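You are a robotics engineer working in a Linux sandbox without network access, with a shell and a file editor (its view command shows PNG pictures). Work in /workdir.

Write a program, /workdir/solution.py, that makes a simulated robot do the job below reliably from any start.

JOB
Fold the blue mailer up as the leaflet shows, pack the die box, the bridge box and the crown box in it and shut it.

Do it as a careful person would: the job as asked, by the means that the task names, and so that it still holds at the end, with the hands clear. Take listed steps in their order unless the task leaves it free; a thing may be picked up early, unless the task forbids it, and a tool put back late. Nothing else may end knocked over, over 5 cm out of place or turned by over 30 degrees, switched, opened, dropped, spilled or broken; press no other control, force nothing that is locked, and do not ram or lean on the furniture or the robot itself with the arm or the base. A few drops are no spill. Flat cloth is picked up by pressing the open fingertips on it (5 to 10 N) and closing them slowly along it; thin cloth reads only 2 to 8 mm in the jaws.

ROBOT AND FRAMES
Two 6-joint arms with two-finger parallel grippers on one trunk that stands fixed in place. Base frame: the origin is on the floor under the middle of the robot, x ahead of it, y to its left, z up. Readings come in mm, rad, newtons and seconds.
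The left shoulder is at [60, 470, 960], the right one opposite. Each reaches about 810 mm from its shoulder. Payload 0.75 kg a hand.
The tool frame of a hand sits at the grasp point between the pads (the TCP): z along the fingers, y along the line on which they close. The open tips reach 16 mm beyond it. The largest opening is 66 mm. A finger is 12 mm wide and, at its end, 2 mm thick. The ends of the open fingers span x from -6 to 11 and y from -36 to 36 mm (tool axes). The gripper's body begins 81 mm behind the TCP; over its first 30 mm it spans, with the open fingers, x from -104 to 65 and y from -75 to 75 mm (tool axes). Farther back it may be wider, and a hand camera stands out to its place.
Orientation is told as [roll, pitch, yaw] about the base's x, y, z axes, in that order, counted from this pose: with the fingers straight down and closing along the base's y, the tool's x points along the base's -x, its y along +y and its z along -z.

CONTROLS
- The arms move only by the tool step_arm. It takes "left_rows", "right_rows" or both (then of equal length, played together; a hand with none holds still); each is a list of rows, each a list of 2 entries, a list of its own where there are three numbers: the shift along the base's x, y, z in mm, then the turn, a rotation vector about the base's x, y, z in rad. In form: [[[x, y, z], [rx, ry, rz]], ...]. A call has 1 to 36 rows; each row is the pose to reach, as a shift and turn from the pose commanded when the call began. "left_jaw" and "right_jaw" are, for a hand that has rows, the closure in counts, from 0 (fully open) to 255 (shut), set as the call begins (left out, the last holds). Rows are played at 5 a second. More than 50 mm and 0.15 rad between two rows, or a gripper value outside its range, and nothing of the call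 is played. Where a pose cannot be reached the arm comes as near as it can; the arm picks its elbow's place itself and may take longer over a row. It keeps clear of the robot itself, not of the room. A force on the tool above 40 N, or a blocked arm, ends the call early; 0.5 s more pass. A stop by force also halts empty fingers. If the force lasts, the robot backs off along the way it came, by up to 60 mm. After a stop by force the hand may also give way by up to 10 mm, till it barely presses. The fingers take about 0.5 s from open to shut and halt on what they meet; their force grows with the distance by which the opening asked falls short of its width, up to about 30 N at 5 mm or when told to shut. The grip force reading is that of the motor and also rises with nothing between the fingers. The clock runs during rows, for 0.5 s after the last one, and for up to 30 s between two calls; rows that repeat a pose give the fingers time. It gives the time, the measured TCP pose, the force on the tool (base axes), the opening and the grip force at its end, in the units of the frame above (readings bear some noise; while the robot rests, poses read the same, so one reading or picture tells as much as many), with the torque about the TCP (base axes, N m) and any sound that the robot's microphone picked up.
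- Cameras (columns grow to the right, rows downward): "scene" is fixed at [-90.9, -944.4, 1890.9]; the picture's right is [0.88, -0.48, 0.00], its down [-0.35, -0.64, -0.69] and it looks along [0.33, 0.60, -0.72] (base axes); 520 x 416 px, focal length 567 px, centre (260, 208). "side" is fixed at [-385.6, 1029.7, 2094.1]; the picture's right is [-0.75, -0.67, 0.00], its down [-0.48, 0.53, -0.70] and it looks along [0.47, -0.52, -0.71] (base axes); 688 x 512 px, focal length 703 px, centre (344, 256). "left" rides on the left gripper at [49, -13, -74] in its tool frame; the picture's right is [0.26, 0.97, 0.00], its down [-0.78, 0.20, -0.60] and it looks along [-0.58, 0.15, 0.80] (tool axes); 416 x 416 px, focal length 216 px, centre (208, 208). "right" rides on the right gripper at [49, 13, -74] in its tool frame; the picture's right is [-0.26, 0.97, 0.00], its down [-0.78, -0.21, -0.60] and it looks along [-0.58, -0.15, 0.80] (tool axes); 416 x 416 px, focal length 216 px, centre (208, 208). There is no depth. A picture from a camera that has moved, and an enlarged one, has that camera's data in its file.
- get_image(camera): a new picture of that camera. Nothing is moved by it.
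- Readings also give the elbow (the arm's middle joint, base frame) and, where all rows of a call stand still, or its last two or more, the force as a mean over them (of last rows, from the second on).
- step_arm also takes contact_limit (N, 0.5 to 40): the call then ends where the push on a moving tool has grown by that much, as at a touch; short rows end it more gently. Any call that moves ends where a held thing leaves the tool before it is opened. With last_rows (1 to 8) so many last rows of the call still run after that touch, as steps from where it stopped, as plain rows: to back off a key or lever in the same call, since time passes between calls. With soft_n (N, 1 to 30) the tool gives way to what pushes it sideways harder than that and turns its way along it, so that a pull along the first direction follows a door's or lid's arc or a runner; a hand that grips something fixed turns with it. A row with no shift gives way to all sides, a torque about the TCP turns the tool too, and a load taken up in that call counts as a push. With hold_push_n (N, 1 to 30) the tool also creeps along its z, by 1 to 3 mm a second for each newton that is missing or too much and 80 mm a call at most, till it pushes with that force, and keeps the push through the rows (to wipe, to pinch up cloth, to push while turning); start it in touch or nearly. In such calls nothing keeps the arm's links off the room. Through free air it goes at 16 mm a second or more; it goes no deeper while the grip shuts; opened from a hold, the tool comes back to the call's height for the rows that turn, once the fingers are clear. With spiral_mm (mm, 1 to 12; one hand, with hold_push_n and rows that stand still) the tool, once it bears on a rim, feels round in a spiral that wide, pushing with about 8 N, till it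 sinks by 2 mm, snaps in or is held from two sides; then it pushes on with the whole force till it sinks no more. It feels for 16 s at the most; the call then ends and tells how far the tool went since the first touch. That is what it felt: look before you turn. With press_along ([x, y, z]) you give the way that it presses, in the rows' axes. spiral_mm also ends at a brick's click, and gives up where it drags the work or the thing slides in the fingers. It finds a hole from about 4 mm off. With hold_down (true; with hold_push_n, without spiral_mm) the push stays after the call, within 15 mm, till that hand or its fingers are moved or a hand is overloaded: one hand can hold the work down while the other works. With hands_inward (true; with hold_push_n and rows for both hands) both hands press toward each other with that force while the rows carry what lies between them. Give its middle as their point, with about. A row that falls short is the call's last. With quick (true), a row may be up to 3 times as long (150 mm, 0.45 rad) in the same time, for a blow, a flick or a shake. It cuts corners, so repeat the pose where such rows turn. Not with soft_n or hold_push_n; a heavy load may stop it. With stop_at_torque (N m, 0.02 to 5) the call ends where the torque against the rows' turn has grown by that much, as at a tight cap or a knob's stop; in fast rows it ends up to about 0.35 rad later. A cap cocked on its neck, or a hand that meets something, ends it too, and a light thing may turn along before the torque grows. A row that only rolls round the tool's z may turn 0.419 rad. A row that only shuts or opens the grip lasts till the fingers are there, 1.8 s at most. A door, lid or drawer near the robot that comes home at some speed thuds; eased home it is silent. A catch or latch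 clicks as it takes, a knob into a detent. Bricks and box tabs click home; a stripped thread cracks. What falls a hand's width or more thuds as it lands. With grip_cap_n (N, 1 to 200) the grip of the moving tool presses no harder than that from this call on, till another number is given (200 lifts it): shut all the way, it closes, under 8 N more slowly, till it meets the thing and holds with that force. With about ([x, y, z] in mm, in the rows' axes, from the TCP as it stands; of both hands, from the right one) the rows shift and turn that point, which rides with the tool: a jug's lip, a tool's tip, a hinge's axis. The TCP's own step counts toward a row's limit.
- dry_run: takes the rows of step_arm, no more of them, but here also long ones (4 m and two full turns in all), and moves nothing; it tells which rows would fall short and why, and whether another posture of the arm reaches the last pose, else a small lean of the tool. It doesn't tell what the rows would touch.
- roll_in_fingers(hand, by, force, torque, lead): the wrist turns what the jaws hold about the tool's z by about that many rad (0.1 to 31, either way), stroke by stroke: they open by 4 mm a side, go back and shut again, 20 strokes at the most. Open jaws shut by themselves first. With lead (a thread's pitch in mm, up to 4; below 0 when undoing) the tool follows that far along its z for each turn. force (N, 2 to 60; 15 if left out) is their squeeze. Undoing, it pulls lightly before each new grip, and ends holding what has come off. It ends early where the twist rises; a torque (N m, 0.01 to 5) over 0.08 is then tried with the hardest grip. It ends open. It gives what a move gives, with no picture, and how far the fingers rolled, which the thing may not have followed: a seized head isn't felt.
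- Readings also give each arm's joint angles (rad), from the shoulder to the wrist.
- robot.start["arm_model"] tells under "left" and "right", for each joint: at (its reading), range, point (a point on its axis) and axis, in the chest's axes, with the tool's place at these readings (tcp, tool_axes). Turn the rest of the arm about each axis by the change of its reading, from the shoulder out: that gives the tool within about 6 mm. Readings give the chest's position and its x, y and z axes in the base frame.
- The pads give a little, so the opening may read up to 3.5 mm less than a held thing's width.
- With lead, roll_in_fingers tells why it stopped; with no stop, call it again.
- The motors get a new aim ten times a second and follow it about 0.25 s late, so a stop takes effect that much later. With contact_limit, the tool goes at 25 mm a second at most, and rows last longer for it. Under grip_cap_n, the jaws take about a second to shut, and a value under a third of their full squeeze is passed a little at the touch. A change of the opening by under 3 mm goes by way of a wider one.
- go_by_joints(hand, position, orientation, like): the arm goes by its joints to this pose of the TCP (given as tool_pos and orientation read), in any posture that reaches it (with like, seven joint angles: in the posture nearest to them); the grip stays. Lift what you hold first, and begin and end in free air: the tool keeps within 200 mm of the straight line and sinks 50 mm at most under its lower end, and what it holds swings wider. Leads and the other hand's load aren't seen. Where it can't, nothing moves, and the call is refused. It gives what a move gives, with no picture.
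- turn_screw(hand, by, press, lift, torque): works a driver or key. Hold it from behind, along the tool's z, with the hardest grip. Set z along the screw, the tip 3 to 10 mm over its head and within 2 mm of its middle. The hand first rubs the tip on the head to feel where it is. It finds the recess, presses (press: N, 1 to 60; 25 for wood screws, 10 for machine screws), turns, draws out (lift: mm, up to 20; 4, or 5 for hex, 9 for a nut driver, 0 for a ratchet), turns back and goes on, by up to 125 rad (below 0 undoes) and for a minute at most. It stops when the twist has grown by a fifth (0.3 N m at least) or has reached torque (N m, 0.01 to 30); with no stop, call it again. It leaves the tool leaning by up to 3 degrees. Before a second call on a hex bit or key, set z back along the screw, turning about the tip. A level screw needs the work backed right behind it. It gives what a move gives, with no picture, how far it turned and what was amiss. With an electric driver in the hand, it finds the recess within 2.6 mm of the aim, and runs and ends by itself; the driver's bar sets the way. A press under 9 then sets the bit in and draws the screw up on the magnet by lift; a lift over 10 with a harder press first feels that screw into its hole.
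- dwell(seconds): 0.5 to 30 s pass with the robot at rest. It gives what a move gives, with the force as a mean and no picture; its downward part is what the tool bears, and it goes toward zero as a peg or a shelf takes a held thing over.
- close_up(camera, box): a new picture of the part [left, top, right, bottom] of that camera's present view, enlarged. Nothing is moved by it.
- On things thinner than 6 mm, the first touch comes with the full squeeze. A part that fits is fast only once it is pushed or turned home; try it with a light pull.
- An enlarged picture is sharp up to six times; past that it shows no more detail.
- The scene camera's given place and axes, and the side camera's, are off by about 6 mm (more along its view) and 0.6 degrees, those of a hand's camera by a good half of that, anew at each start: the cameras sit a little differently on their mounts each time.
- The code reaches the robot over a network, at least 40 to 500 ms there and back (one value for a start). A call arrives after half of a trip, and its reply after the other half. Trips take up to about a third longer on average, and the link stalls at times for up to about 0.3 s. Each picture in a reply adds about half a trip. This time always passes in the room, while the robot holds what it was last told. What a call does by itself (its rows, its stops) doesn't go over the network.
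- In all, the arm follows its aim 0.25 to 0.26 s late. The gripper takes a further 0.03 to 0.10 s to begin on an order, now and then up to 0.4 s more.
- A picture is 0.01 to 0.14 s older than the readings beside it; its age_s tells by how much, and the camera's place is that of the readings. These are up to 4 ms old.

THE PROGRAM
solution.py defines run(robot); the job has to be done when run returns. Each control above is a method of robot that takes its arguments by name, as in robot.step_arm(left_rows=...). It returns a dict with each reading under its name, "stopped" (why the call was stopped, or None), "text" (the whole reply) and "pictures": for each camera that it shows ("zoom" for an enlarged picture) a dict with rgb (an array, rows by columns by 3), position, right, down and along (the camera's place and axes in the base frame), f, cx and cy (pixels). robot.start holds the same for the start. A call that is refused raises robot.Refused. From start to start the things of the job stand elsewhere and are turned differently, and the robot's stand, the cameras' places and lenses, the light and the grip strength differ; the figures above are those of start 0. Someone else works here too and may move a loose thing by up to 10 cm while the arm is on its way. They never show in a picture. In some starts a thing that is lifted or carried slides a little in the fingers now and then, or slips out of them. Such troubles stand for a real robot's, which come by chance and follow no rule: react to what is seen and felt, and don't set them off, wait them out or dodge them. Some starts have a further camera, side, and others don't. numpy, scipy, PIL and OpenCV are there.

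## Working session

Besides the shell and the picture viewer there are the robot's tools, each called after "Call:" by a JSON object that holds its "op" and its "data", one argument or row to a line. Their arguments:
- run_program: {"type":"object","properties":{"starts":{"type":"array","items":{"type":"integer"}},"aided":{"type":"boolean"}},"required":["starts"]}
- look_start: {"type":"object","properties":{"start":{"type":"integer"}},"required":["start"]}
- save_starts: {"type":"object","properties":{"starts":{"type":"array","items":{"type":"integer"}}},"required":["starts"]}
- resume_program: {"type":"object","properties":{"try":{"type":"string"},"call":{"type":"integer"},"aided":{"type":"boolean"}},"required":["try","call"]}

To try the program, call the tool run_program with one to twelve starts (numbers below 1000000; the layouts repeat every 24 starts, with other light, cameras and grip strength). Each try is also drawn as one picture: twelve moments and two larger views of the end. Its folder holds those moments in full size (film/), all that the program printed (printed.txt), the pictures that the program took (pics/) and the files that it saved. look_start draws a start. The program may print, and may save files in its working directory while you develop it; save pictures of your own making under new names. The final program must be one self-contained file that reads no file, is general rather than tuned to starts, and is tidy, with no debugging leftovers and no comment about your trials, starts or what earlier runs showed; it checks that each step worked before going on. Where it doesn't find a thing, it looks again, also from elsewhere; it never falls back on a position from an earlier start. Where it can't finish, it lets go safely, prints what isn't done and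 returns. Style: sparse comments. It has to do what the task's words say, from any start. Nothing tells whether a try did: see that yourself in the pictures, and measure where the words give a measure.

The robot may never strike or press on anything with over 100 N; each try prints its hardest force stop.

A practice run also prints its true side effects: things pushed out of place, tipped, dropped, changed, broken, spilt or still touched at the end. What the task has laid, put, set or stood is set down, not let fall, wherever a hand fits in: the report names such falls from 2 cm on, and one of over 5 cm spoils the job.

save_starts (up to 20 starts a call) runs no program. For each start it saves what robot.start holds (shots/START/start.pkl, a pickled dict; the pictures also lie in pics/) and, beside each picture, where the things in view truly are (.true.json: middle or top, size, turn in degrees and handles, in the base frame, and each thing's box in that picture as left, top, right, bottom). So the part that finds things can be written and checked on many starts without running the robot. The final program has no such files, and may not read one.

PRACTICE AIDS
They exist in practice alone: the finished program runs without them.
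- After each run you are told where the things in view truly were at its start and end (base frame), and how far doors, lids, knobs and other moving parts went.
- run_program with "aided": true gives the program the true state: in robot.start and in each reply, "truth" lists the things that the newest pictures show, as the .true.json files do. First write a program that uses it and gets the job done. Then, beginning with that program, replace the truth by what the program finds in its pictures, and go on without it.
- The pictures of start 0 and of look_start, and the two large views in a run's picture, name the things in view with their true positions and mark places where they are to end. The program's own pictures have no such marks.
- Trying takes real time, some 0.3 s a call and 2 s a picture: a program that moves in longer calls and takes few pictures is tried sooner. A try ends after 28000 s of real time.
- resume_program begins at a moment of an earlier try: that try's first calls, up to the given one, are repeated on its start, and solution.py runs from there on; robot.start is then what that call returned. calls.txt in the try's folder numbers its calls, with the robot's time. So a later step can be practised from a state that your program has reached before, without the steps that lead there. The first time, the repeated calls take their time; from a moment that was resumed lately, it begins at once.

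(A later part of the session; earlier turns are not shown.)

```bash
cd /workdir && ls && wc -l src/*.py && cat src/task.py
```

```text
a.txt
b.txt
boxscores.pkl
cal16.pkl
cal22.pkl
cal4.pkl
dbg.py
dev.py
ed.py
ed1.py
ed2.py
ed3.py
f1.py
feas.py
feas2.py
final.py
final_try.py
fing.pkl
fmap.py
fr.sh
geo1.py
job_before_flip_cleanup.py
job_ctx16.py
job_hug.py
layouts.pkl
layouts.png
lg.py
locks.py
m.png
m1.txt
m2.txt
mk.py
mock.py
mock0.txt
mock1.txt
mock10.txt
mock11.txt
mock12.txt
mock13.txt
mock14.txt
mock15.txt
mock16.txt
mock17.txt
mock18.txt
mock19.txt
mock2.txt
mock20.txt
mock21.txt
mock22.txt
mock23.txt
mock3.txt
mock4.txt
mock5.txt
mock6.txt
mock7.txt
mock8.txt
mock9.txt
mockall.py
mont.py
o.png
o1.txt
pics
rect.py
runs
shots
solution.py
src
src_ctx18
src_ctx19
start0
t1.py
t10.py
t11.py
t12.py
t13.py
t14.py
t15.py
t16.py
t17.py
t18.py
t19.py
t2.py
t20.py
t21.py
t3.py
t30.py
t31.py
t32.py
t33.py
t34.py
t35.py
t36.py
t37.py
t38.py
t39.py
t4.py
t40.py
t41.py
t42.py
t43.py
t44.py
t45.py
t46.py
t47.py
t48.py
t49.py
t5.py
t50.py
t6.py
t7.py
t8.py
t9.py
top.py
   271 src/arm.py
   174 src/board.py
    90 src/boxes.py
    79 src/calib.py
    20 src/e1.py
    33 src/e10.py
    16 src/e11.py
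    26 src/e12.py
    12 src/e13.py
     8 src/e14.py
    10 src/e15.py
    15 src/e16.py
    18 src/e17.py
    13 src/e18.py
    29 src/e19.py
    27 src/e2.py
     6 src/e20.py
    35 src/e21.py
    29 src/e22.py
    35 src/e23.py
    23 src/e24.py
    27 src/e25.py
    42 src/e26.py
    27 src/e27.py
    23 src/e28.py
    14 src/e29.py
    17 src/e3.py
    15 src/e30.py
    25 src/e31.py
    17 src/e32.py
    14 src/e33.py
    26 src/e34.py
    17 src/e35.py
    15 src/e36.py
    21 src/e37.py
    12 src/e38.py
    15 src/e39.py
    32 src/e4.py
    11 src/e40.py
    19 src/e41.py
    13 src/e42.py
    15 src/e43.py
    15 src/e44.py
     7 src/e45.py
    14 src/e46.py
    19 src/e47.py
     7 src/e48.py
    10 src/e49.py
    28 src/e5.py
    13 src/e50.py
     7 src/e51.py
    14 src/e52.py
    21 src/e53.py
    21 src/e6.py
    11 src/e7.py
    29 src/e8.py
     9 src/e9.py
   120 src/eyes.py
    48 src/head.py
   772 src/job.py
   701 src/job_ctx14.py
   154 src/model.py
   162 src/pack.py
   261 src/task.py
   267 src/vision.py
   157 src/x_dev.py
    75 src/x_lib.py
  4328 total
# ---------------------------------------------------------------- the job
BRACES = (0, -20), (0, -60), (0, -110), (0, -195), (-40, -210)
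WIDE_BRACES = (25, -110, 50), (22, -135, 56), (22, -150, 56), (20, -175, 56), (20, -135)
NUDGES = np.array([(0, 0, 0), (7, 0, 0), (-9, 0, 0), (0, -12, 0), (0, 12, 0), (0, 0, 0.07), (0, 0, -0.07)])


class Job(Mover):
    def __init__(self, robot):
        super().__init__(robot)
        self.tries, self.cramped, self.station = collections.Counter(), False, None

    def survey(self):
        """Finds the boxes, their board and the table's bounds."""
        centre, seen = np.array([480, -110, TABLE]), []
        for views in self.sights(centre):
            seen += views
            for name in set(BOXES) - set(self.blocks):
                self.notice(name, views, centre, 330)
            if len(self.blocks) == len(BOXES) and len(seen) > len(self.trusted):
                break
        else:
            raise Trouble('the boxes were not all found')
        middle = np.mean([block.p for block in self.blocks.values()], 0)
        self.notice('board', seen, middle, 40) or self.find('board', middle, 60)
        self.lay_out(*table_edges(seen, self.mailer)[::2])

    def lay_out(self, near, right):
        """Chooses where the mailer is to lie (x, y, yaw) for each part of the work."""
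        self.near, self.right_edge, self.home = near, right, self.blocks['board']
        print('   bounds', near, right)
        x = np.clip(near + 100, 362, 382)
        self.places = {'flat': (411, 150, 0.14), 'sides': (x, 120 - 0.25 * (x - 368), 0.09),
                       'right lock': (360, 100, 0.09), 'packing': (366, 58, 0.15), 'lid': (362, 130, 0.08)}

    @property
    def place(self):
        return self.places[self.station] + NUDGES[self.tries[self.station] % len(NUDGES)]

    def astray(self, shift, twist):
        x, y, yaw = self.place
        return np.linalg.norm(self.mailer.p[:2] - [x, y]) > shift or abs(self.mailer.yaw - yaw) > np.radians(twist)

    def achieved(self, part, seen):
        if seen:
            self.done.add(part)
        return part in self.done

    def lies_low(self, name, step):
        """Whether a panel is still too flat for a finger to get under its edge."""
        return self.mailer[name] < (16 if self.tries[step] < 3 else 11)

    def locked(self, s):
        return self.clicks >= 2 or self.mailer['outer', s] > 80

    def fastened(self, part, s):
        """Whether a side has been pressed home: its tabs have clicked, or it has stood three presses."""
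        if part not in self.done and self.locked(s) and self.presses >= (1 if self.clicks >= 2 else 3):
            self.done.add(part)
            self.fast.update(zip(side_parts(s), (89.5, 85, 95, 89.5, 89.5)))
            self.clicks = self.presses = 0
        return part in self.done

    def clearing(self):
        """Each stage gives its next step, as a name, an action and its arguments, or nothing once it is done."""
        (x, y, yaw), board = self.places['sides'], self.blocks['board']
        awkward = self.awkward([Mailer(*self.places['flat']), Mailer(x - 6, y - 8, yaw)])

        def fault(z, yaw):
            normal = np.exp(1j * yaw) * np.sign(((flat(self.home.p) - z) * np.exp(-1j * yaw)).real)
            stranded = (self.displaced(z, yaw) > 14) & ~self.can_touch(z - 46 * normal, normal, 28)
            overhang = np.maximum(0, -self.inland(rim(z, yaw))).mean(-1)
            return 3 * awkward(z, yaw) + 0.1 * self.displaced(z, yaw) + 40 * stranded + overhang

        name = 'push the board aside'
        if not self.achieved(name, awkward(*board.spot) < 6 or self.tries[name] == 6):
            return name, self.push_board, self.left, fault

    def tidying(self):
        if 'board moved' in self.done and self.displaced(*self.blocks['board'].spot) > 14:
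            return 'push the board back', self.push_board, self.left, lambda z, yaw: 2 * self.displaced(z, yaw)

    def creasing(self):
        m, arm, self.station = self.mailer, self.left, 'flat'
        if m['back'] > 15:
            return
        flat = max(abs(m['front_ear', s]) for s in (1, -1)) < 20
        if self.lies_low(HANDLE, 'raise the left back ear'):
            return 'raise the left back ear', self.flip, arm, HANDLE, [(84, 137.3)]
        if m[HANDLE] < 79:
            return 'fold the left back ear', self.sweep, arm, HANDLE, 84, 137.3, BRACES, 176
        if m['front_ear', -1] > -45 and self.astray(20, 7):
            return 'bring the blank into place', self.shift, arm, *self.place
        if m['inner', 1] < 29 and m['front'] < 11:
            return 'raise the left inner wall', self.flip, arm, ('inner', 1), [(0, 223.2)]
        if self.lies_low('front', 'raise the front wall'):
            return 'raise the front wall', self.flip, arm, 'front', [(-121.5, v) for v in (25, -25, -50)]
        if m['front'] < 61 and flat:
            return 'fold the front wall', self.sweep, arm, 'front', -121.5, 30, WIDE_BRACES, 149
        if m['front_ear', 1] < 66:
            return 'fold the left front ear', self.twist_ear, arm, 1, 160, [(10, -195)]
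        if m['front_ear', -1] > -45:
            return 'prop the front wall on its right ear', self.twist_ear, arm, -1, -135, [(40, -200)]
        self.station = 'sides'
        if self.astray(10, 4):
            return 'move the blank between the hands', self.shift, arm, *self.place
        return 'fold the back wall', self.raise_back, arm

    def closing(self, arm, s):
        side = arm.name
        if not self.locked(s):
            return f'lock the {side} side', self.lock, arm, s
        return f'press the {side} side home', self.seat, arm, s

    def left_side(self):
        m, arm, self.station = self.mailer, self.left, 'sides'
        if self.fastened('left side', 1):
            return
        if not self.locked(1):
            if not self.holder and self.astray(18, 7):
                return 'move the blank between the hands', self.shift, arm, *self.place
            if self.holder is not self.right:
                return 'take the back wall into the right hand', self.take_back, self.right
            if m['outer', 1] < 33:
                return 'fold the left outer wall', self.hook, arm, 1
            if m['back'] < 80:
                return 'stand the back wall up', self.lean_back, self.right, 87
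            if m['top', 1] < 30:
                return 'fold the left wall top', self.crimp, arm, 1
        return self.closing(arm, 1)

    def held_by(self, arm):
        """The step that gets the front wall into this hand, or frees both hands."""
        if self.holder and self.holder is not arm:
            return 'let go of the mailer', self.release, self.holder, *self.place
        if arm and not self.holder:
            if self.astray(22, 9):
                return f'bring the mailer into place for the {self.station}', self.shift, self.left, *self.place
            return f'steady the mailer from the {arm.name}', self.steady, arm, *self.place

    def right_side(self):
        m, arm = self.mailer, self.right
        if self.fastened('right side', -1):
            return self.fast.update(front=84, back=84)
        if 'right side folded' in self.done:
            self.station = 'right lock'
        if step := self.held_by(self.left):
            return step
        if not self.locked(-1):
            for ear in ('back_ear', 'front_ear'):
                if m[ear, -1] < 75:
                    return f"fold the right {ear.replace('_', ' ')}", self.push_round, arm, (ear, -1)
            if m['top', -1] < 24 or m['outer', -1] + m['top', -1] < 56:
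                return 'fold the right side', self.overturn, arm, -1
            self.done.add('right side folded')
            self.station = 'right lock'
            if self.astray(9, 5) and self.tries['draw the mailer to the right hand'] < 2:
                return 'draw the mailer to the right hand', self.bring, self.left, *self.place
        return self.closing(arm, -1)

    def packing(self):
        self.station = 'packing'
        for name in BOXES:
            if not self.achieved(name, name in self.blocks and self.inside(self.blocks[name].p)):
                if step := self.held_by(None):
                    return step
                if self.astray(18, 8):
                    return 'bring the mailer to the boxes', self.shift, self.left, *self.place
                return f'pack the {name}', self.pack, self.right, name

    def shutting(self):
        m, self.station = self.mailer, 'lid'
        for name in BOXES:
            self.blocks.pop(name, None)
        if self.achieved('lid', 'lid pressed' in self.done and m['lid'] + m['back'] > 174):
            return
        if m['lid'] > 78:
            return 'press the lid home', self.press_lid, self.left
        if m['tuck'] < 30 and m['lid'] < 20:
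            return self.held_by(self.left) or ('fold the tuck flap', self.fold_tuck, self.right)
        for arm in self.right, self.left:
            if m['wing', arm.side] < 82 and m['lid'] < 20:
                return self.held_by(self.other(arm)) or (f'fold the {arm.name} wing', self.push_round, arm, ('wing', arm.side))
        if step := self.held_by(None):
            return step
        if self.astray(25, 10) and m['lid'] < 20 and self.tries['bring the mailer back into place'] < 2:
            return 'bring the mailer back into place', self.shift, self.left, *self.place
        return 'shut the lid', self.shut, self.left

    def next_step(self):
        for stage in self.clearing, self.creasing, self.left_side, self.right_side, self.packing, self.shutting, self.tidying:
            if step := stage():
                if self.cramped:
                    return f'make room to {step[0]}', self.bring if self.holder else self.shift, self.holder or self.left, *self.place
                return step

    def advance(self, name, action, arm, *arguments):
        """Does a step and looks at what came of it."""
        self.tries[name] += 1
        slides = action in (self.shift, self.bring)
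        if self.tries[name] > (14 if slides or action in (self.release, self.push_board) else 8):
            raise Trouble(f'could not {name}')
        print(name)
        self.touched, self.cramped = [], False
        before, holder = self.mailer.copy(), self.holder
        hold = holder and (*holder.aim, holder.force)
        try:
            moved, shift = action(arm, *arguments), 6
            spread = 0.1 if self.guesses and action != self.shut else 0.22
        except Trouble as trouble:
            print(f'could not {name}: {trouble}')
            self.cramped = isinstance(trouble, NoWay) and not slides and self.mailer[HANDLE] > 50
            self.tries[self.station] += isinstance(trouble, NoWay) and (slides or not self.astray(7, 3))
            for hand in self.arms:
                with contextlib.suppress(Trouble):
                    if hand is not self.holder or hand.width < 0.7:
                        self.get_clear(hand)
                    elif hand is holder and isinstance(trouble, Stopped):
                        self.move({hand: [hold]}, speed=40)
            bent = [crease for crease in NAMES if abs(self.mailer[crease] - before[crease]) > 8]
            self.guesses = [{}, {crease: before[crease] for crease in bent}] if bent else []
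            moved, shift, spread = {crease: self.mailer[crease] for crease in {*self.touched, *bent}}, 12, 0.4
        if moved is not None:
            self.look(self.other(self.holder) if self.holder else arm, moved, shift, spread)

    def prepare(self):
        self.find_blank()
        self.calibrate()
        self.park(*self.arms)
        self.calibrate_fixed()
        self.survey()
        self.look(self.left)

    def work(self):
        while step := self.next_step():
            self.advance(*step)
        self.done.add('board')

    def finish(self):
        """Lets go, takes the hands away and tells what is left undone."""
        for arm in self.arms:
            with contextlib.suppress(Trouble):
                self.get_clear(arm)
            with contextlib.suppress(Trouble):
                self.travel(arm, *self.parking(arm), OPEN)
        parts = {'left side': 'locking the left side', 'right side': 'locking the right side',
                 **{name: f'packing the {name}' for name in BOXES}, 'lid': 'shutting the lid'}
        if 'board moved' in self.done:
            parts['board'] = 'putting the board back'
        left = [words for part, words in parts.items() if part not in self.done]
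        print('not done: ' + ', '.join(left) if left else 'the mailer is folded, packed and shut')


def run(robot):
    job = Job(robot)
    try:
        job.prepare()
        job.work()
    except Trouble as trouble:
        print(f'giving up: {trouble}')
    finally:
        job.finish()
```

```bash
cd /workdir && cat src/job.py
```

```text
# ---------------------------------------------------------------- reaching
def behind(p, R, push, width):
    """The hand's pose that puts the end of the rear finger, as seen along push, at p."""
    return p + R[:, 1] * np.sign(R[:, 1] @ push) * width / 2, R


def sole(R):
    """How far a fingertip's lowest corner lies under its middle."""
    return (5 * abs(R[2, 0]) + 2.2 * abs(R[2, 1])) * UP


def leaning(arm, push, back=(0,), aside=(0,)):
    """Tool axes that close along push, with their rank: leaning back and to the left by these angles, best first."""
    level = np.cross(UP, push)
    axes = [(abs(a - back[0]) + 0.3 * abs(b - aside[0]), turn(-np.radians(a) * level) @ turn(-np.radians(b) * push)
             @ pointing(bearing(push), 90, roll)) for a in back for b in aside for roll in (90, -90)]
    return [(rank + arm.swing(R), R) for rank, R in axes]


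def on_platform(p, R):
    points = hand_points(p, R, OPEN)
    return ((points[:, 0] < 205) & (points[:, 2] < 848)).any()


def flatwise(heading, roll):
    """Tool axes, in a flat panel's axes, with the fingers on both its faces."""
    return pointing(heading, 0, 90 + roll)


HOLDING = 14
ANY_SIDE = (0, 10, -10, 20, -20, 30, -30, 38, -38)


class Reacher(Watcher):
    def __init__(self, robot):
        super().__init__(robot)
        self.blocks, self.holder, self.touched, self.done, self.fast = {}, None, [], set(), {}
        self.guesses, self.presses, self.headroom = [], 0, {1: 0, -1: 0}

    def other(self, arm):
        return self.right if arm is self.left else self.left

    def hindrance(self, arm, poses, width, touch=(), alone=False, margin=4, mailer=None):
        """What is in the way of these poses, if anything. The fingers may touch the panels named."""
        if arm.room(poses) < 0:
            return 'the joints'
        other = self.other(arm)
        others = hand_points(*other.aim, other.width)
        mailer = mailer or self.mailer
        card, raised = mailer.cloud(), mailer.cloud(touch)
        raised = raised[raised[:, 2] > TABLE + 5]
        things = np.vstack([card[:0]] + [block.top for name, block in self.blocks.items() if name not in touch])
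        for p, R, *_ in poses:
            body = p + BODY @ R.T
            if body[:, 2].min() < TABLE + 8:
                return 'the table'
            if on_platform(p, R):
                return 'the platform'
            if not alone and min(body_gap(others, p, R), finger_gap(others, p, R, width)) < 22:
                return 'the other hand'
            if body_gap(card, p, R) < margin + 2 or finger_gap(raised, p, R, width) < margin:
                return 'the card'
            if min(body_gap(things, p, R), finger_gap(things, p, R, width)) < margin:
                return 'another thing'
            if arm.load is not None and cdist(p + arm.load @ R.T, np.vstack([card, things])).min() < margin + 3:
                return 'the load'

    def over(self, arm, p, R, height):
        p = np.r_[p[:2], max(p[2], TABLE + height)]
        while arm.joints(p, R)[2] < arm.LOW[2] + 0.05:
            p = p + 5 * unit((arm.shoulder - p) * [1, 1, 0])
        for _ in range(8):
            R = arm.pose(np.clip(arm.joints(p, R), arm.LOW + 0.03, arm.HIGH - 0.03))[1]
        return p, R

    def travel(self, arm, p, R, width, lowest=0):
        """Up, across by the lowest clear way, and down to the pose."""
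        self.let_go(arm, 0)
        self.resync(arm)
        shares = np.linspace(0, 1, 14)
        for margin, height, straight in itertools.product((10, 2), (25, 50, 90, 130, 180, 250), (True, False)):
            a, b = (arm.joints(*self.over(arm, *end, max(height, lowest))) for end in (arm.aim, (p, R)))
            way = [arm.between(a, b, t) if straight else arm.pose(a + t * (b - a)) for t in shares]
            if not self.hindrance(arm, way, max(width, arm.width), margin=margin):
                break
        else:
            raise NoWay(f'the {arm.name} hand has no clear way')
        start, *way = way[::13] if straight else way
        if abs(width - arm.width) < 3:
            return self.move({arm: [start, *way, (p, R)]})
        self.move({arm: [start]})
        self.move({arm: [*way, (p, R)]}, jaws={arm: width})

    def entry(self, arm, p, R, width):
        """The nearest place back along the fingers that the hand can come straight down to."""
        for start in p - np.outer((0, 15, 30, 45), R[:, 2]):
            if not self.hindrance(arm, [self.over(arm, start, R, height) for height in range(0, 200, 12)], width, alone=True, margin=7):
                return start
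        return p

    def resync(self, arm):
        """A stop leaves the commanded pose unknown, which shows as a lasting lag; in free air a jump mends that."""
        lag = np.abs(arm.q - arm.goal)[2:] / [0.022, 0.016, 0.014, 0.02]
        if lag.max() > 1 and arm.aim[0][2] > TABLE + 70 and not self.hindrance(arm, [arm.aim], arm.width, margin=15):
            print('   resync', arm.name, lag)
            with contextlib.suppress(Trouble):
                self.jump(arm, *arm.aim)

    def let_go(self, arm, rise=30):
        p, R = arm.aim
        if arm.force.any() or rise:
            self.move({arm: [(p, R), (p + rise * unit(0.2 * UP - R[:, 2]), R)]})

    def stand_back(self, arm):
        p = np.r_[360, self.mailer.p[1] + 270 * arm.side, TABLE + 150]
        if np.linalg.norm(arm.aim[0] - p) > 20:
            self.travel(arm, p, pointing(-60 * arm.side, 75), arm.width)

    def ease_off(self, arm):
        """Lifts a hand that only pressed the card down, and takes it out of the other one's way."""
        if arm is not self.holder and arm.force.any():
            with contextlib.suppress(NoWay):
                self.stand_back(arm)

    def overlook(self, arm, turned=0):
        """Takes the open hand to where its camera has the whole mailer before it."""
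        for distance, dip, heading in itertools.product((220, 270, 330), (85, 70), (75, 95, 55)):
            pose = self.viewpoint(arm, pointing(-(heading + turned) * arm.side, dip), self.mailer.at(0, 10 * arm.side, 30), distance)
            if not self.hindrance(arm, [pose], OPEN, margin=25):
                with contextlib.suppress(NoWay):
                    return self.travel(arm, *pose, OPEN)

    def get_clear(self, arm):
        """After a mishap: the hand lets go and draws back the way its fingers point."""
        if arm is self.holder:
            self.holder = None
        if arm.force.any() or finger_gap(self.mailer.cloud(), arm.p, arm.R, arm.width) < 25:
            p, R = arm.p, arm.R
            with contextlib.suppress(Stopped):
                self.move({arm: [(p + 2 * UP, R)]}, jaws={arm: min(OPEN, arm.width + 18)}, rest=2, grip_cap_n=200)
            self.move({arm: [self.over(arm, p - 55 * R[:, 2], R, p[2] - TABLE + 30)]}, speed=70)

    def look(self, arm, moved=None, shift=6, spread=0.22):
        """Finds anew how the mailer lies; moved: the angles that some creases are now thought to have."""
        guesses = [self.mailer.folded({**(moved or {}), **guess, **self.fast}) for guess in self.guesses or [{}]]
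        self.mailer, self.guesses = guesses[0], []
        sigma = unsure(shift, shift / 2, creases=2)
        sigma[[5 + INDEX[name] for name in moved or ()]] = spread
        sigma[[5 + INDEX[name] for name in self.fast]] = [0.04 if name in ('front', 'back') else 0.01 for name in self.fast]

        def judge(m, views, lost):
            m, views = m.copy(), [copy.copy(view) for view in views]
            if lost:
                m = locate(m, views, m.yaw + np.radians(np.arange(-60, 61, 5)))[0]
            estimate(m, views, sigma)
            return agreement(m, views), m, views

        found = []
        for turned in (0, 30, -30):
            if arm:
                self.ease_off(self.other(arm))
                self.overlook(arm, turned)
            views = [self.fixed_view(name, self.mailer.at(40, 0, 50), 260) for name in self.trusted]
            views += [self.hand_view(hand) for hand in self.arms if hand is arm or not arm]
            for lost in (False, True):
                results = [judge(guess, views, lost) for guess in guesses]
                _, m, seen = max(results, key=lambda result: result[0])
                if len(results) > 1: print('   guesses', [round(r[0]) for r in results])
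                self.saw(m, seen)
                found.append((share_found(seen), m))
                share, best = max(found, key=lambda result: result[0])
                if share > (0.4 if len(found) < 6 else 0.25):
                    self.mailer = best
                    return best
        raise Trouble('the mailer was lost from sight')

    def press(self, arm, p, R, width, force=21):
        self.travel(arm, p + 8 * UP, R, width)
        self.move({arm: [(p, R), (p, R, -force * UP)]}, speed=40)

    def stances(self, arm, spots):
        """Poses with their openings, best first, in which the fingertips press on one of these spots of the flat card.

        A spot may name an opening: fingers wide apart keep the card from turning."""
        options = []
        for k, (u, v, *wide) in enumerate(spots):
            p, width = self.mailer.at(u, v, CARD / 2), wide[0] if wide else HOLDING
            if arm.force.any() and np.linalg.norm(p - arm.p) < 15:
                options.append((-9, (*arm.aim, arm.width)))
            for aside, dip, roll in itertools.product((-40, -20, 0, 20, 40), range(35, 91, 5), (0,) if wide else (0, -70, 70)):
                R = pointing(bearing(p - arm.shoulder) + aside, dip, roll)
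                if arm.room([(p, R)]) > 0 and not on_platform(p - 30 * UP, R):
                    weak = arm.joints(p - 30 * UP, R)[1] > arm.HIGH[1]
                    rank = 6 * k + abs(aside) / 5 + abs(dip - 65) / 3 + abs(roll) / 7 + 12 * weak
                    options.append((rank, (p + sole(R) + abs(R[2, 1]) * width / 2 * UP, R, width)))
        return [(p, R, width) for _, (p, R, width) in sorted(options, key=lambda option: option[0])
                if not self.hindrance(arm, [(p, R)], width, alone=True)]

    def arrange(self, arm, options, plan, width, moved, spots=()):
        """Takes the best option whose plan (hand poses, the mailer's states) is clear and leaves the other hand room.

        Unless that hand holds the mailer, it is put to press on one of the spots, or stands back if there are none."""
        other, clear, self.touched = self.other(arm), {}, moved
        stays = self.holder is other
        stances = functools.cache(lambda: [(*other.aim, HOLDING)] if stays else self.stances(other, spots) if spots else [None])
        options = [option for _, option in sorted(options, key=lambda option: option[0])]

        def work(option):
            poses, states = plan(option)
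            why = arm.room(poses) < 0 and 'the joints'
            for pose, m in zip(poses, states):
                why = why or self.hindrance(arm, [pose], width, moved, alone=True, mailer=m)
            self.why(why, poses)
            card = np.vstack([m.cloud() for m in states])[::2]
            return not why and (card[card[:, 2] > TABLE + 6], np.vstack([hand_points(*pose[:2], width) for pose in poses]))

        def gap(stance, card, hand):
            return min(min(body_gap(points, *stance[:2]), finger_gap(points, *stance)) + bonus
                       for points, bonus in ((card, 99 if stays else 18), (hand, 0)))

        for need in (35, 22):
            for k, option in enumerate(options):
                if k not in clear:
                    clear[k] = work(option)
                for stance in stances() if clear[k] else ():
                    if stance is None:
                        if gap((*other.aim, HOLDING), *clear[k]) < 60:
                            self.stand_back(other)
                        self.let_go(other, 30 * other.force.any())
                        return option
                    if gap(stance, *clear[k]) > need:
                        self.chosen(arm, plan(option)[0], stance, gap(stance, *clear[k]))
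                        if spots and not (other.force.any() and np.allclose(stance[0], other.aim[0])):
                            if body_gap(hand_points(*arm.aim, arm.width), stance[0] + 40 * UP, stance[1]) < 70:
                                self.stand_back(arm)
                            self.press(other, *stance)
                        return option
        raise NoWay(f'the hands cannot get at the {moved[0]}')


# ---------------------------------------------------------------- folding
HANDLE = 'back_ear', 1
BASE_HOLDS = (15, -35), (15, -50), (0, -45), (15, -62), (0, -62)


def side_parts(s):
    return [(kind, s) for kind in ('outer', 'top', 'inner', 'front_ear', 'back_ear')]


class Folder(Reacher):
    def unpinch(self, arm, width=30, away=30):
        if arm is self.holder:
            self.holder = None
        self.grip(arm, width)
        p, R = arm.aim
        self.move({arm: [self.over(arm, p - away * R[:, 2], R, p[2] - TABLE + 0.8 * away)]}, speed=100)

    def bring(self, arm, *place):
        """Slides the mailer to this place with the hand that holds it."""
        (p, R), m, force = arm.aim, self.mailer, arm.force
        states = self.slide(m, *place)
        poses = [(state.p + state.R @ m.R.T @ (p - m.p) + UP, state.R @ m.R.T @ R) for state in states]
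        if self.hindrance(arm, poses[-1:], 6, NAMES, mailer=states[-1]):
            raise NoWay('the holding hand does not get there')
        self.move({arm: poses + [(poses[-1][0] - UP, poses[-1][1], force)]}, speed=50)
        self.mailer = states[-1]
        return {}

    def release(self, arm, *place):
        self.stand_back(self.other(arm))
        with contextlib.suppress(NoWay):
            self.bring(arm, *place)
        self.unpinch(arm)
        return {wall: min(84, self.mailer[wall]) for wall in ('front', 'back')}

    def take(self, arm, name, spots, headings, states, holds=(), touch=(), width=36, rolls=(0, 180)):
        """Pinches a panel at one of these spots; gives the poses that carry it through these states of the mailer.

        headings: ways that the fingers may point in the flat panel, best first."""
        def plan(option):
            spot, grasp = option
            poses = [(m.on(name, *spot), m.frames()[0][INDEX[name]] @ grasp) for m in states]
            line = spot - np.arange(80)[:, None] * grasp[:2, 2]
            depth = np.any([_inside(INDEX[n], line, 0.1) for n in (name, *touch)], 0).sum()
            edge, R = self.mailer.on(name, *line[depth - 1]), poses[0][1]
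            return [(edge + k * R[:, 2], R) for k in (-9, 0.6 * depth)] + poses, [self.mailer] * 2 + states

        options = [(10 * i + 4 * k + arm.swing(plan((spot, grasp))[0][0][1]), (spot, grasp))
                   for i, spot in enumerate(spots) for k, heading in enumerate(headings)
                   for grasp in (flatwise(heading, roll) for roll in rolls)]
        before, first, *poses = plan(self.arrange(arm, options, plan, 6, [name, *touch], holds))[0]
< truncated lines 292-509 >
...    """Pinches the raised back wall; the hand that held it brings it nearer if need be, and then lets go."""
        m, giver = self.mailer, self.holder
        states = [m.folded({'back': a}) for a in (m['back'], 68, 87)]
        try:
            p, R, m = self.take(arm, 'back', [(u, -74) for u in (92, 98, 104)], (112, 118, 124, 106), states, (),
                                [('back_ear', -1), ('wing', -1)])[0]
        except NoWay:
            if not giver:
                raise
            return self.bring(giver, *(m.p + 8 * unit(arm.shoulder - m.p))[:2], m.yaw)
        axes, origin = (part[INDEX['back']] for part in m.frames())
        self.holder, self.grasp = arm, ((p - origin) @ axes, axes.T @ R)
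        self.glimpse('taken', arm, 'back', 'front', HANDLE)
        if giver:
            self.unpinch(giver)
        return {**self.lean_back(arm, 68), HANDLE: 84}

    def lean_back(self, arm, degrees):
        """Sets the angle of the pinched back wall, and presses the mailer down by it."""
        poses = []
        for m in self.between({}, {'back': degrees}, 2)[1:]:
            axes, origin = (part[INDEX['back']] for part in m.frames())
            poses.append((origin + axes @ self.grasp[0] - UP, axes @ self.grasp[1], -6 * axes[:, 0]))
        self.move({arm: poses}, speed=50)
        return {'back': degrees}

    def overturn(self, arm, s):
        """While the other hand tips the mailer, one finger gets under a side; it pushes that up and over the ears."""
        m, other, inward = self.mailer, self.other(arm), -s * self.mailer.R[:, 1]
        inner, top, outer = ('inner', s), ('top', s), ('outer', s)
        tip, foot = turn(np.radians(7) * s * m.R[:, 0]), m.at(0, -s * HALF_V, 0)
        tipped = m.copy()
        tipped.p, tipped.R = foot + tip @ (m.p - foot), tip @ m.R
        way = [(a, 0, 0) for a in (24, 40, 57, 74, 90)] + [(90, b, 0) for b in (22, 45, 68, 88)] + [(90, 88, c) for c in (20, 40, 58)]
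        states = [tipped] * 2 + [m.folded({outer: a, top: b, inner: c}) for a, b, c in way]

        def plan(R):
            along, poses = unit(R[:, 2] - m.R[:, 0] * (R[:, 2] @ m.R[:, 0])), []
            for k, state in enumerate(states):
                edge, crease = (state.on(inner, -8, v * s, -CARD / 2) for v in (223.2, 160.25))
                p = edge + (30 if k < 4 else 22) * min(along, unit(crease - edge), key=lambda way: way @ inward)
                poses.append(behind(p + sole(R) - 12 * (k == 0) * inward, R, inward, OPEN if k < 4 else 20))
            return poses, states

        options = leaning(arm, inward, (28, 24, 20, 16), [s * -k for k in (12, 18, 6, 25, 0)])
        poses = plan(self.arrange(arm, options, plan, 20, side_parts(s)))[0]
        (p, R), down = other.aim, other.force
        self.travel(arm, poses[0][0] - 45 * poses[0][1][:, 2], poses[0][1], OPEN)
        self.move({other: [(p, R), (foot + tip @ (p - foot) + 2 * UP, tip @ R)]}, speed=40)
        self.glimpse('tipped', arm, outer, top, inner)
        self.move({arm: poses[:2]}, speed=60)
        self.move({arm: poses[2:4], other: [(p, R), (p, R, -12 * UP)]}, speed=50)
        self.glimpse('under', arm, outer, top, inner)
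        for part in poses[4:7], poses[7:9], poses[9:11], poses[11:12], poses[12:13], poses[13:]:
            self.move({arm: part}, speed=50, jaws={arm: 20})
            self.glimpse('over', arm, outer, top, inner)
        self.move({arm: poses[-2:3:-1] + [(poses[4][0] - 40 * inward + 20 * UP, poses[4][1])], other: [(p, R, down)]}, speed=80)
        return {outer: 44, top: 46, inner: 25}

    def shove(self, arm, s, way, reach, width, ending):
        """Plans to push a side inward with the leading fingertip, this far from the inner wall's crease.

        way: angles of the side's three creases; ending: further places of that fingertip, from the wall's foot,
        each with the hand's lean and opening."""
        m, inward = self.mailer, -s * self.mailer.R[:, 1]
        inner, top, outer = ('inner', s), ('top', s), ('outer', s)
        states = [m.folded({outer: a, top: b, inner: c}) for a, b, c in way[:1] + way]

        def lead(p, R, width=width):
            return behind(p + sole(R), R, -inward, width) if width else (p + sole(R) - 5 * inward, R)

        def tilted(R, degrees):
            return turn(np.radians(degrees) * np.cross(inward, UP)) @ R

        def plan(R):
            poses = []
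            for k, state in enumerate(states):
                lean = tilted(R, np.interp(k, (2, 5), (10, 0)))
                tip, edge = (state.on(inner, -6, v * s, -CARD / 2) for v in (160.25 + reach, 223))
                face = lean[:, 2] - 0.43 * inward
                if edge[2] > tip[2]:
                    tip = min(tip, edge + (tip[2] - edge[2]) / face[2] * face, key=lambda p: p @ inward)
                poses.append(lead(tip - (1 + 12 * (k == 0)) * inward, lean))
            poses += [lead(m.at(-6, s * (HALF_V - v), w), tilted(R, lean), opening) for v, w, lean, opening in ending]
            return poses, states + [m.folded({outer: 88, top: 45, inner: 55})] * len(ending)

        if width:
            options = leaning(arm, inward, (2, 5), [s * -k for k in (12, 18, 6, 25, 0, 32)])
        else:
            options = leaning(arm, m.R[:, 0], (10, 16, 4, 22, 28), [s * k for k in (3, 8, -2)])
        poses = plan(self.arrange(arm, options, plan, width, side_parts(s)))[0]
        self.travel(arm, *poses[0], width)
        self.settle(arm, within=2)
        return poses[1:]

    def crimp(self, arm, s):
        """Folds the narrow top of a side, by pressing beside its ridge while the outer wall stands at its stop."""
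        m, inward = self.mailer, -s * self.mailer.R[:, 1]
        inner, top, outer = ('inner', s), ('top', s), ('outer', s)
        way = [(m[outer] + t * (90 - m[outer]), m[top], m[inner] + 2 * t) for t in (0, 0.25, 0.5, 0.75, 1)]
        way += [(90, max(6, m[top]), 64), (90, max(10, m[top]), 76)]
        poses = self.shove(arm, s, way, 8, 0, [(v, w, 0, 0) for v, w in ((10, 72.5), (12, 71), (13.5, 68.5), (14, 66), (14, 65))])
        self.move({arm: poses[:5]}, speed=60)
        self.glimpse('up', arm, outer, top, inner)
        for pose, (push, press) in zip(poses[5:], ((1, 5), (3, 11), (6, 16), (6, 19), (3, 20), (1, 20), (0, 24))):
            self.move({arm: [(*pose, push * inward - press * UP)]}, speed=25)
            self.glimpse('crimp', arm, outer, top, inner)
        p, R = poses[-1]
        self.move({arm: [(p + 4 * UP, R), (p + 15 * UP - 15 * inward, R), (p + 30 * UP - 70 * inward, R)]}, speed=60)
        return {outer: 47, top: 48, inner: 36}

    def roll(self, arm, s):
        """Pushes a side over the ears, till the hand straddles the wall."""
        m = self.mailer
        inner, top, outer = ('inner', s), ('top', s), ('outer', s)
        way = [(m[outer] + t * (82 - m[outer]), m[top] + 6 * t, m[inner] + 6 * t) for t in (0, 0.33, 0.66, 1)]
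        ending = [(35, 75, 18, OPEN), (45, 71, 18, 50), (48, 52, 11, 50), (47, 34, 6, 50), (27, 24, 0, 30),
                  (18.5, 11.5 + self.headroom[s], 0, 30)]
        poses = self.shove(arm, s, way, 36, OPEN, ending)
        for part, width in ((poses[:5], OPEN), (poses[5:6], 50), (poses[6:8], 50), (poses[8:], 30)):
            self.move({arm: part}, speed=50, jaws={arm: width})
            self.glimpse('roll', arm, outer, top, inner)
        self.settle(arm)

    def lock(self, arm, s):
        """Squeezes the straddled wall shut and slides down it, which draws the tabs into their slots."""
        self.roll(arm, s)
        names = [(k, s) for k in ('outer', 'top', 'inner')] + ['front', 'back']
        p, R = arm.aim
        self.presses = 0
        with contextlib.suppress(Stopped):
            self.grip(arm, 17)
        with contextlib.suppress(Stopped):
            self.grip(arm, 0, grip_cap_n=200)
        self.glimpse('full', arm, *names)
        with contextlib.suppress(Stopped):
            self.grip(arm, 0, grip_cap_n=5)
            self.move({arm: [(p - 2 * UP, R, -13 * UP), (p - 6 * UP, R, -13 * UP)]}, speed=20, rest=1)
        self.glimpse('slid', arm, *names)
        if arm.width < 11:
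            self.headroom[s] = np.clip(self.mailer.local(arm.p)[2] - 2, 0, 4)
        self.move({arm: [(arm.p, R)]})
        self.grip(arm, 36, grip_cap_n=200)
        self.move({arm: [(p, R), (p - 80 * R[:, 2], R)]}, speed=80)
        self.glimpse('left', arm, *names)
        return self.stands_or_springs(s)

    def stands_or_springs(self, s):
        """Till both its tabs have clicked, a side may spring open again."""
        states = [(90, 83, 97)] + [(51, 48, 65)] * (self.clicks < 2)
        self.guesses = [dict(zip(side_parts(s), angles)) for angles in states]
        return self.guesses[0]

    def seat(self, arm, s):
        """Presses on a side's ridge till its tabs click."""
        m = self.mailer

        def plan(R):
            p = m.at((-6, -28, 20)[self.presses % 3], 85 * s, WALL + 3) + sole(R)
            return [(p + 10 * UP, R), (p - 2 * UP, R)], [m, m]

        options = leaning(arm, m.R[:, 0], (10, 16, 4, 22, 28), [s * k for k in (0, 8, -8, 16, -16)])
        above, on = plan(self.arrange(arm, options, plan, 0, side_parts(s)))[0]
        self.travel(arm, *above, 0)
        self.settle(arm)
        self.move({arm: [(*on, -4 * UP), (*on, -22 * UP)]}, speed=20, rest=1)
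        self.glimpse('seat', arm, ('top', s), 'front', 'back')
        self.let_go(arm)
        self.presses += 1
        return self.stands_or_springs(s)

    def arc(self, name, u, v, degrees, w=0.0):
        """Where a point of the flat blank would be with that panel's crease at this angle."""
        return self.mailer.folded({name: degrees}).on(name, u, v, w)

    def outward(self, name):
        return self.mailer.R @ np.cross(UP, AXIS[INDEX[name]])

    def family(self, name):
        return [n for n, moves in zip(NAMES, MOVES[:, INDEX[name]]) if moves]

    def flip(self, arm, name, spots):
        """Raises a panel: one fingertip presses at its crease, the other closes on its edge, and the hand rocks over."""
        out, start = self.outward(name), self.mailer[name]
        depth = (self.mailer.at(*spots[0], 0) - self.mailer.at(*PIVOT[INDEX[name]])) @ out
        span, away = min(OPEN, depth + 8), max(0, 3.5 - start / 4)

        def at(option, angle, width=span):
            R = turn(np.radians(angle) * np.cross(out, UP)) @ option[0]
            return behind(self.mailer.at(*option[1], CARD / 2) + (away - span) * out + sole(R), R, out, width)

        def plan(option):
            return ([at(option, t * option[2]) for t in (0, 0.5, 1)],
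                    [self.mailer.folded({name: start + t * option[2]}) for t in (0, 0.5, 1)])

        def rock(*steps):
            return [(*at(option, angle, arm.width), -press * UP - push * out) for angle, press, push in steps]

        options = [(rank + 2 * k + 54 - most, (R, spot, most)) for rank, R in leaning(arm, -out, (2.4,), ANY_SIDE)
                   for k, spot in enumerate(spots) for most in (54, 46, 39, 33, 28)]
        option = self.arrange(arm, options, plan, span, self.family(name))
        p, R = at(option, 0)
        self.travel(arm, p + 7 * UP, R, span)
        for allowed in (3.2 + start, 4 + start, 8, 8):
            self.settle(arm, within=0.8)
            self.move({arm: rock((0, 2, 0), (0, 23, 0))}, speed=30)
            tilt = 0
            for _ in range(4):
                # The inner fingertip has to bear the load, with the outer one just touching the table.
                excess = -span * arm.R[2, 1] * np.sign(arm.R[:, 1] @ out) - 2.5
                print('     excess', round(excess, 1), round(tilt, 1))
                if excess < 0.3 and (excess > -0.3 or start >= 11):
                    break
                tilt += 1.2 * np.degrees(excess / span)
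                self.move({arm: rock((tilt, 23, 0))})
            self.grip(arm, depth * cos(start) - 17, grip_cap_n=14)
            self.glimpse('shut', arm, name)
            lack = depth * cos(start) - arm.width
            if lack < np.clip(allowed, 3.2, 8):
                break
            # Either the outer fingertip stood on the card, or the inner one too far out.
            edge = (arm.p - self.mailer.at(*option[1], 0)) @ out + arm.width / 2 + depth * (1 - cos(start))
            self.mailer.p += (4 if lack > 15 else edge) * out
            self.move({arm: [(arm.p + 7 * UP, R)]}, speed=50)
            self.move({arm: [(at(option, 0)[0] + 7 * UP, R)]}, jaws={arm: span}, rest=2, grip_cap_n=200)
        else:
            raise Trouble(f'the fingers missed the edge of the {name}')
        # Jaws that are asked for little more cannot drag the inner fingertip far onto the panel.
        self.move({arm: rock((tilt, 23, 4), (8, 23, 4), (22, 20, 3))}, speed=45, jaws={arm: arm.width - 3.6})
        self.glimpse('half', arm, name)
        self.move({arm: rock((28, 17, 1), (option[2], 10, 0))}, speed=45, jaws={arm: arm.width - 7})
        self.glimpse('flip', arm, name)
        with contextlib.suppress(Stopped):
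            self.grip(arm, OPEN, grip_cap_n=200)
        p, R = arm.aim
        self.move({arm: [(p, R), (p + 12 * out + 8 * UP, R), (p + 20 * out + 55 * UP, R)]}, speed=80, jaws={arm: OPEN})
        self.guesses = [{name: 0.55 * (option[2] - 16) + 0.75 * start}, {name: start}]
        return self.guesses[0]

    def sweep(self, arm, name, u, v, spots, most, width=30):
        """Pushes a raised panel over by its edge with one finger behind it, and lets it come back."""
        out = self.outward(name)
        hinge = self.mailer.on(name, *np.where(AXIS[INDEX[name]][:2], (u, v), PIVOT[INDEX[name]][:2]))
        start = np.clip(22, self.mailer[name] - 10, self.mailer[name])
        gap = self.arc(name, u, v, start)[2] - TABLE - 3

        def at(R, angle, away=0.0, up=0.0):
            along = unit(R[:, 2] - np.cross(UP, out) * (R[:, 2] @ np.cross(UP, out)))
            inward = unit(hinge - self.arc(name, u, v, angle))
            depth = min(22, gap / abs(along[2]) + max(0, angle - 45) / 2)
            p = self.arc(name, u, v, angle, -CARD / 2) + depth * (along if along @ out > inward @ out else inward)
            return behind(p + sole(R) + away * out + up * UP, R, -out, width)

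        def plan(R):
            angles = np.linspace(start, most, 5)
            return [at(R, a, 9 * (a == start)) for a in angles], [self.mailer.folded({name: a}) for a in angles]

        leans = (25, 30, 20, 15, 10) if start < 22 else (15, 20, 10, 25, 5)
        R = self.arrange(arm, leaning(arm, -out, leans, ANY_SIDE), plan, width, self.family(name), spots)
        self.travel(arm, *at(R, start, 9), width)
        way = [at(R, start, 2)] + [at(R, a) for a in np.r_[np.arange(start + 8, most, 12), most, most]]
        way += [at(R, a) for a in np.linspace(most, 0.45 * most, 6)] + [at(R, 0.42 * most, 5, 35)]
        self.move({arm: way}, speed=70)
        return {name: 0.53 * most - 8}
```

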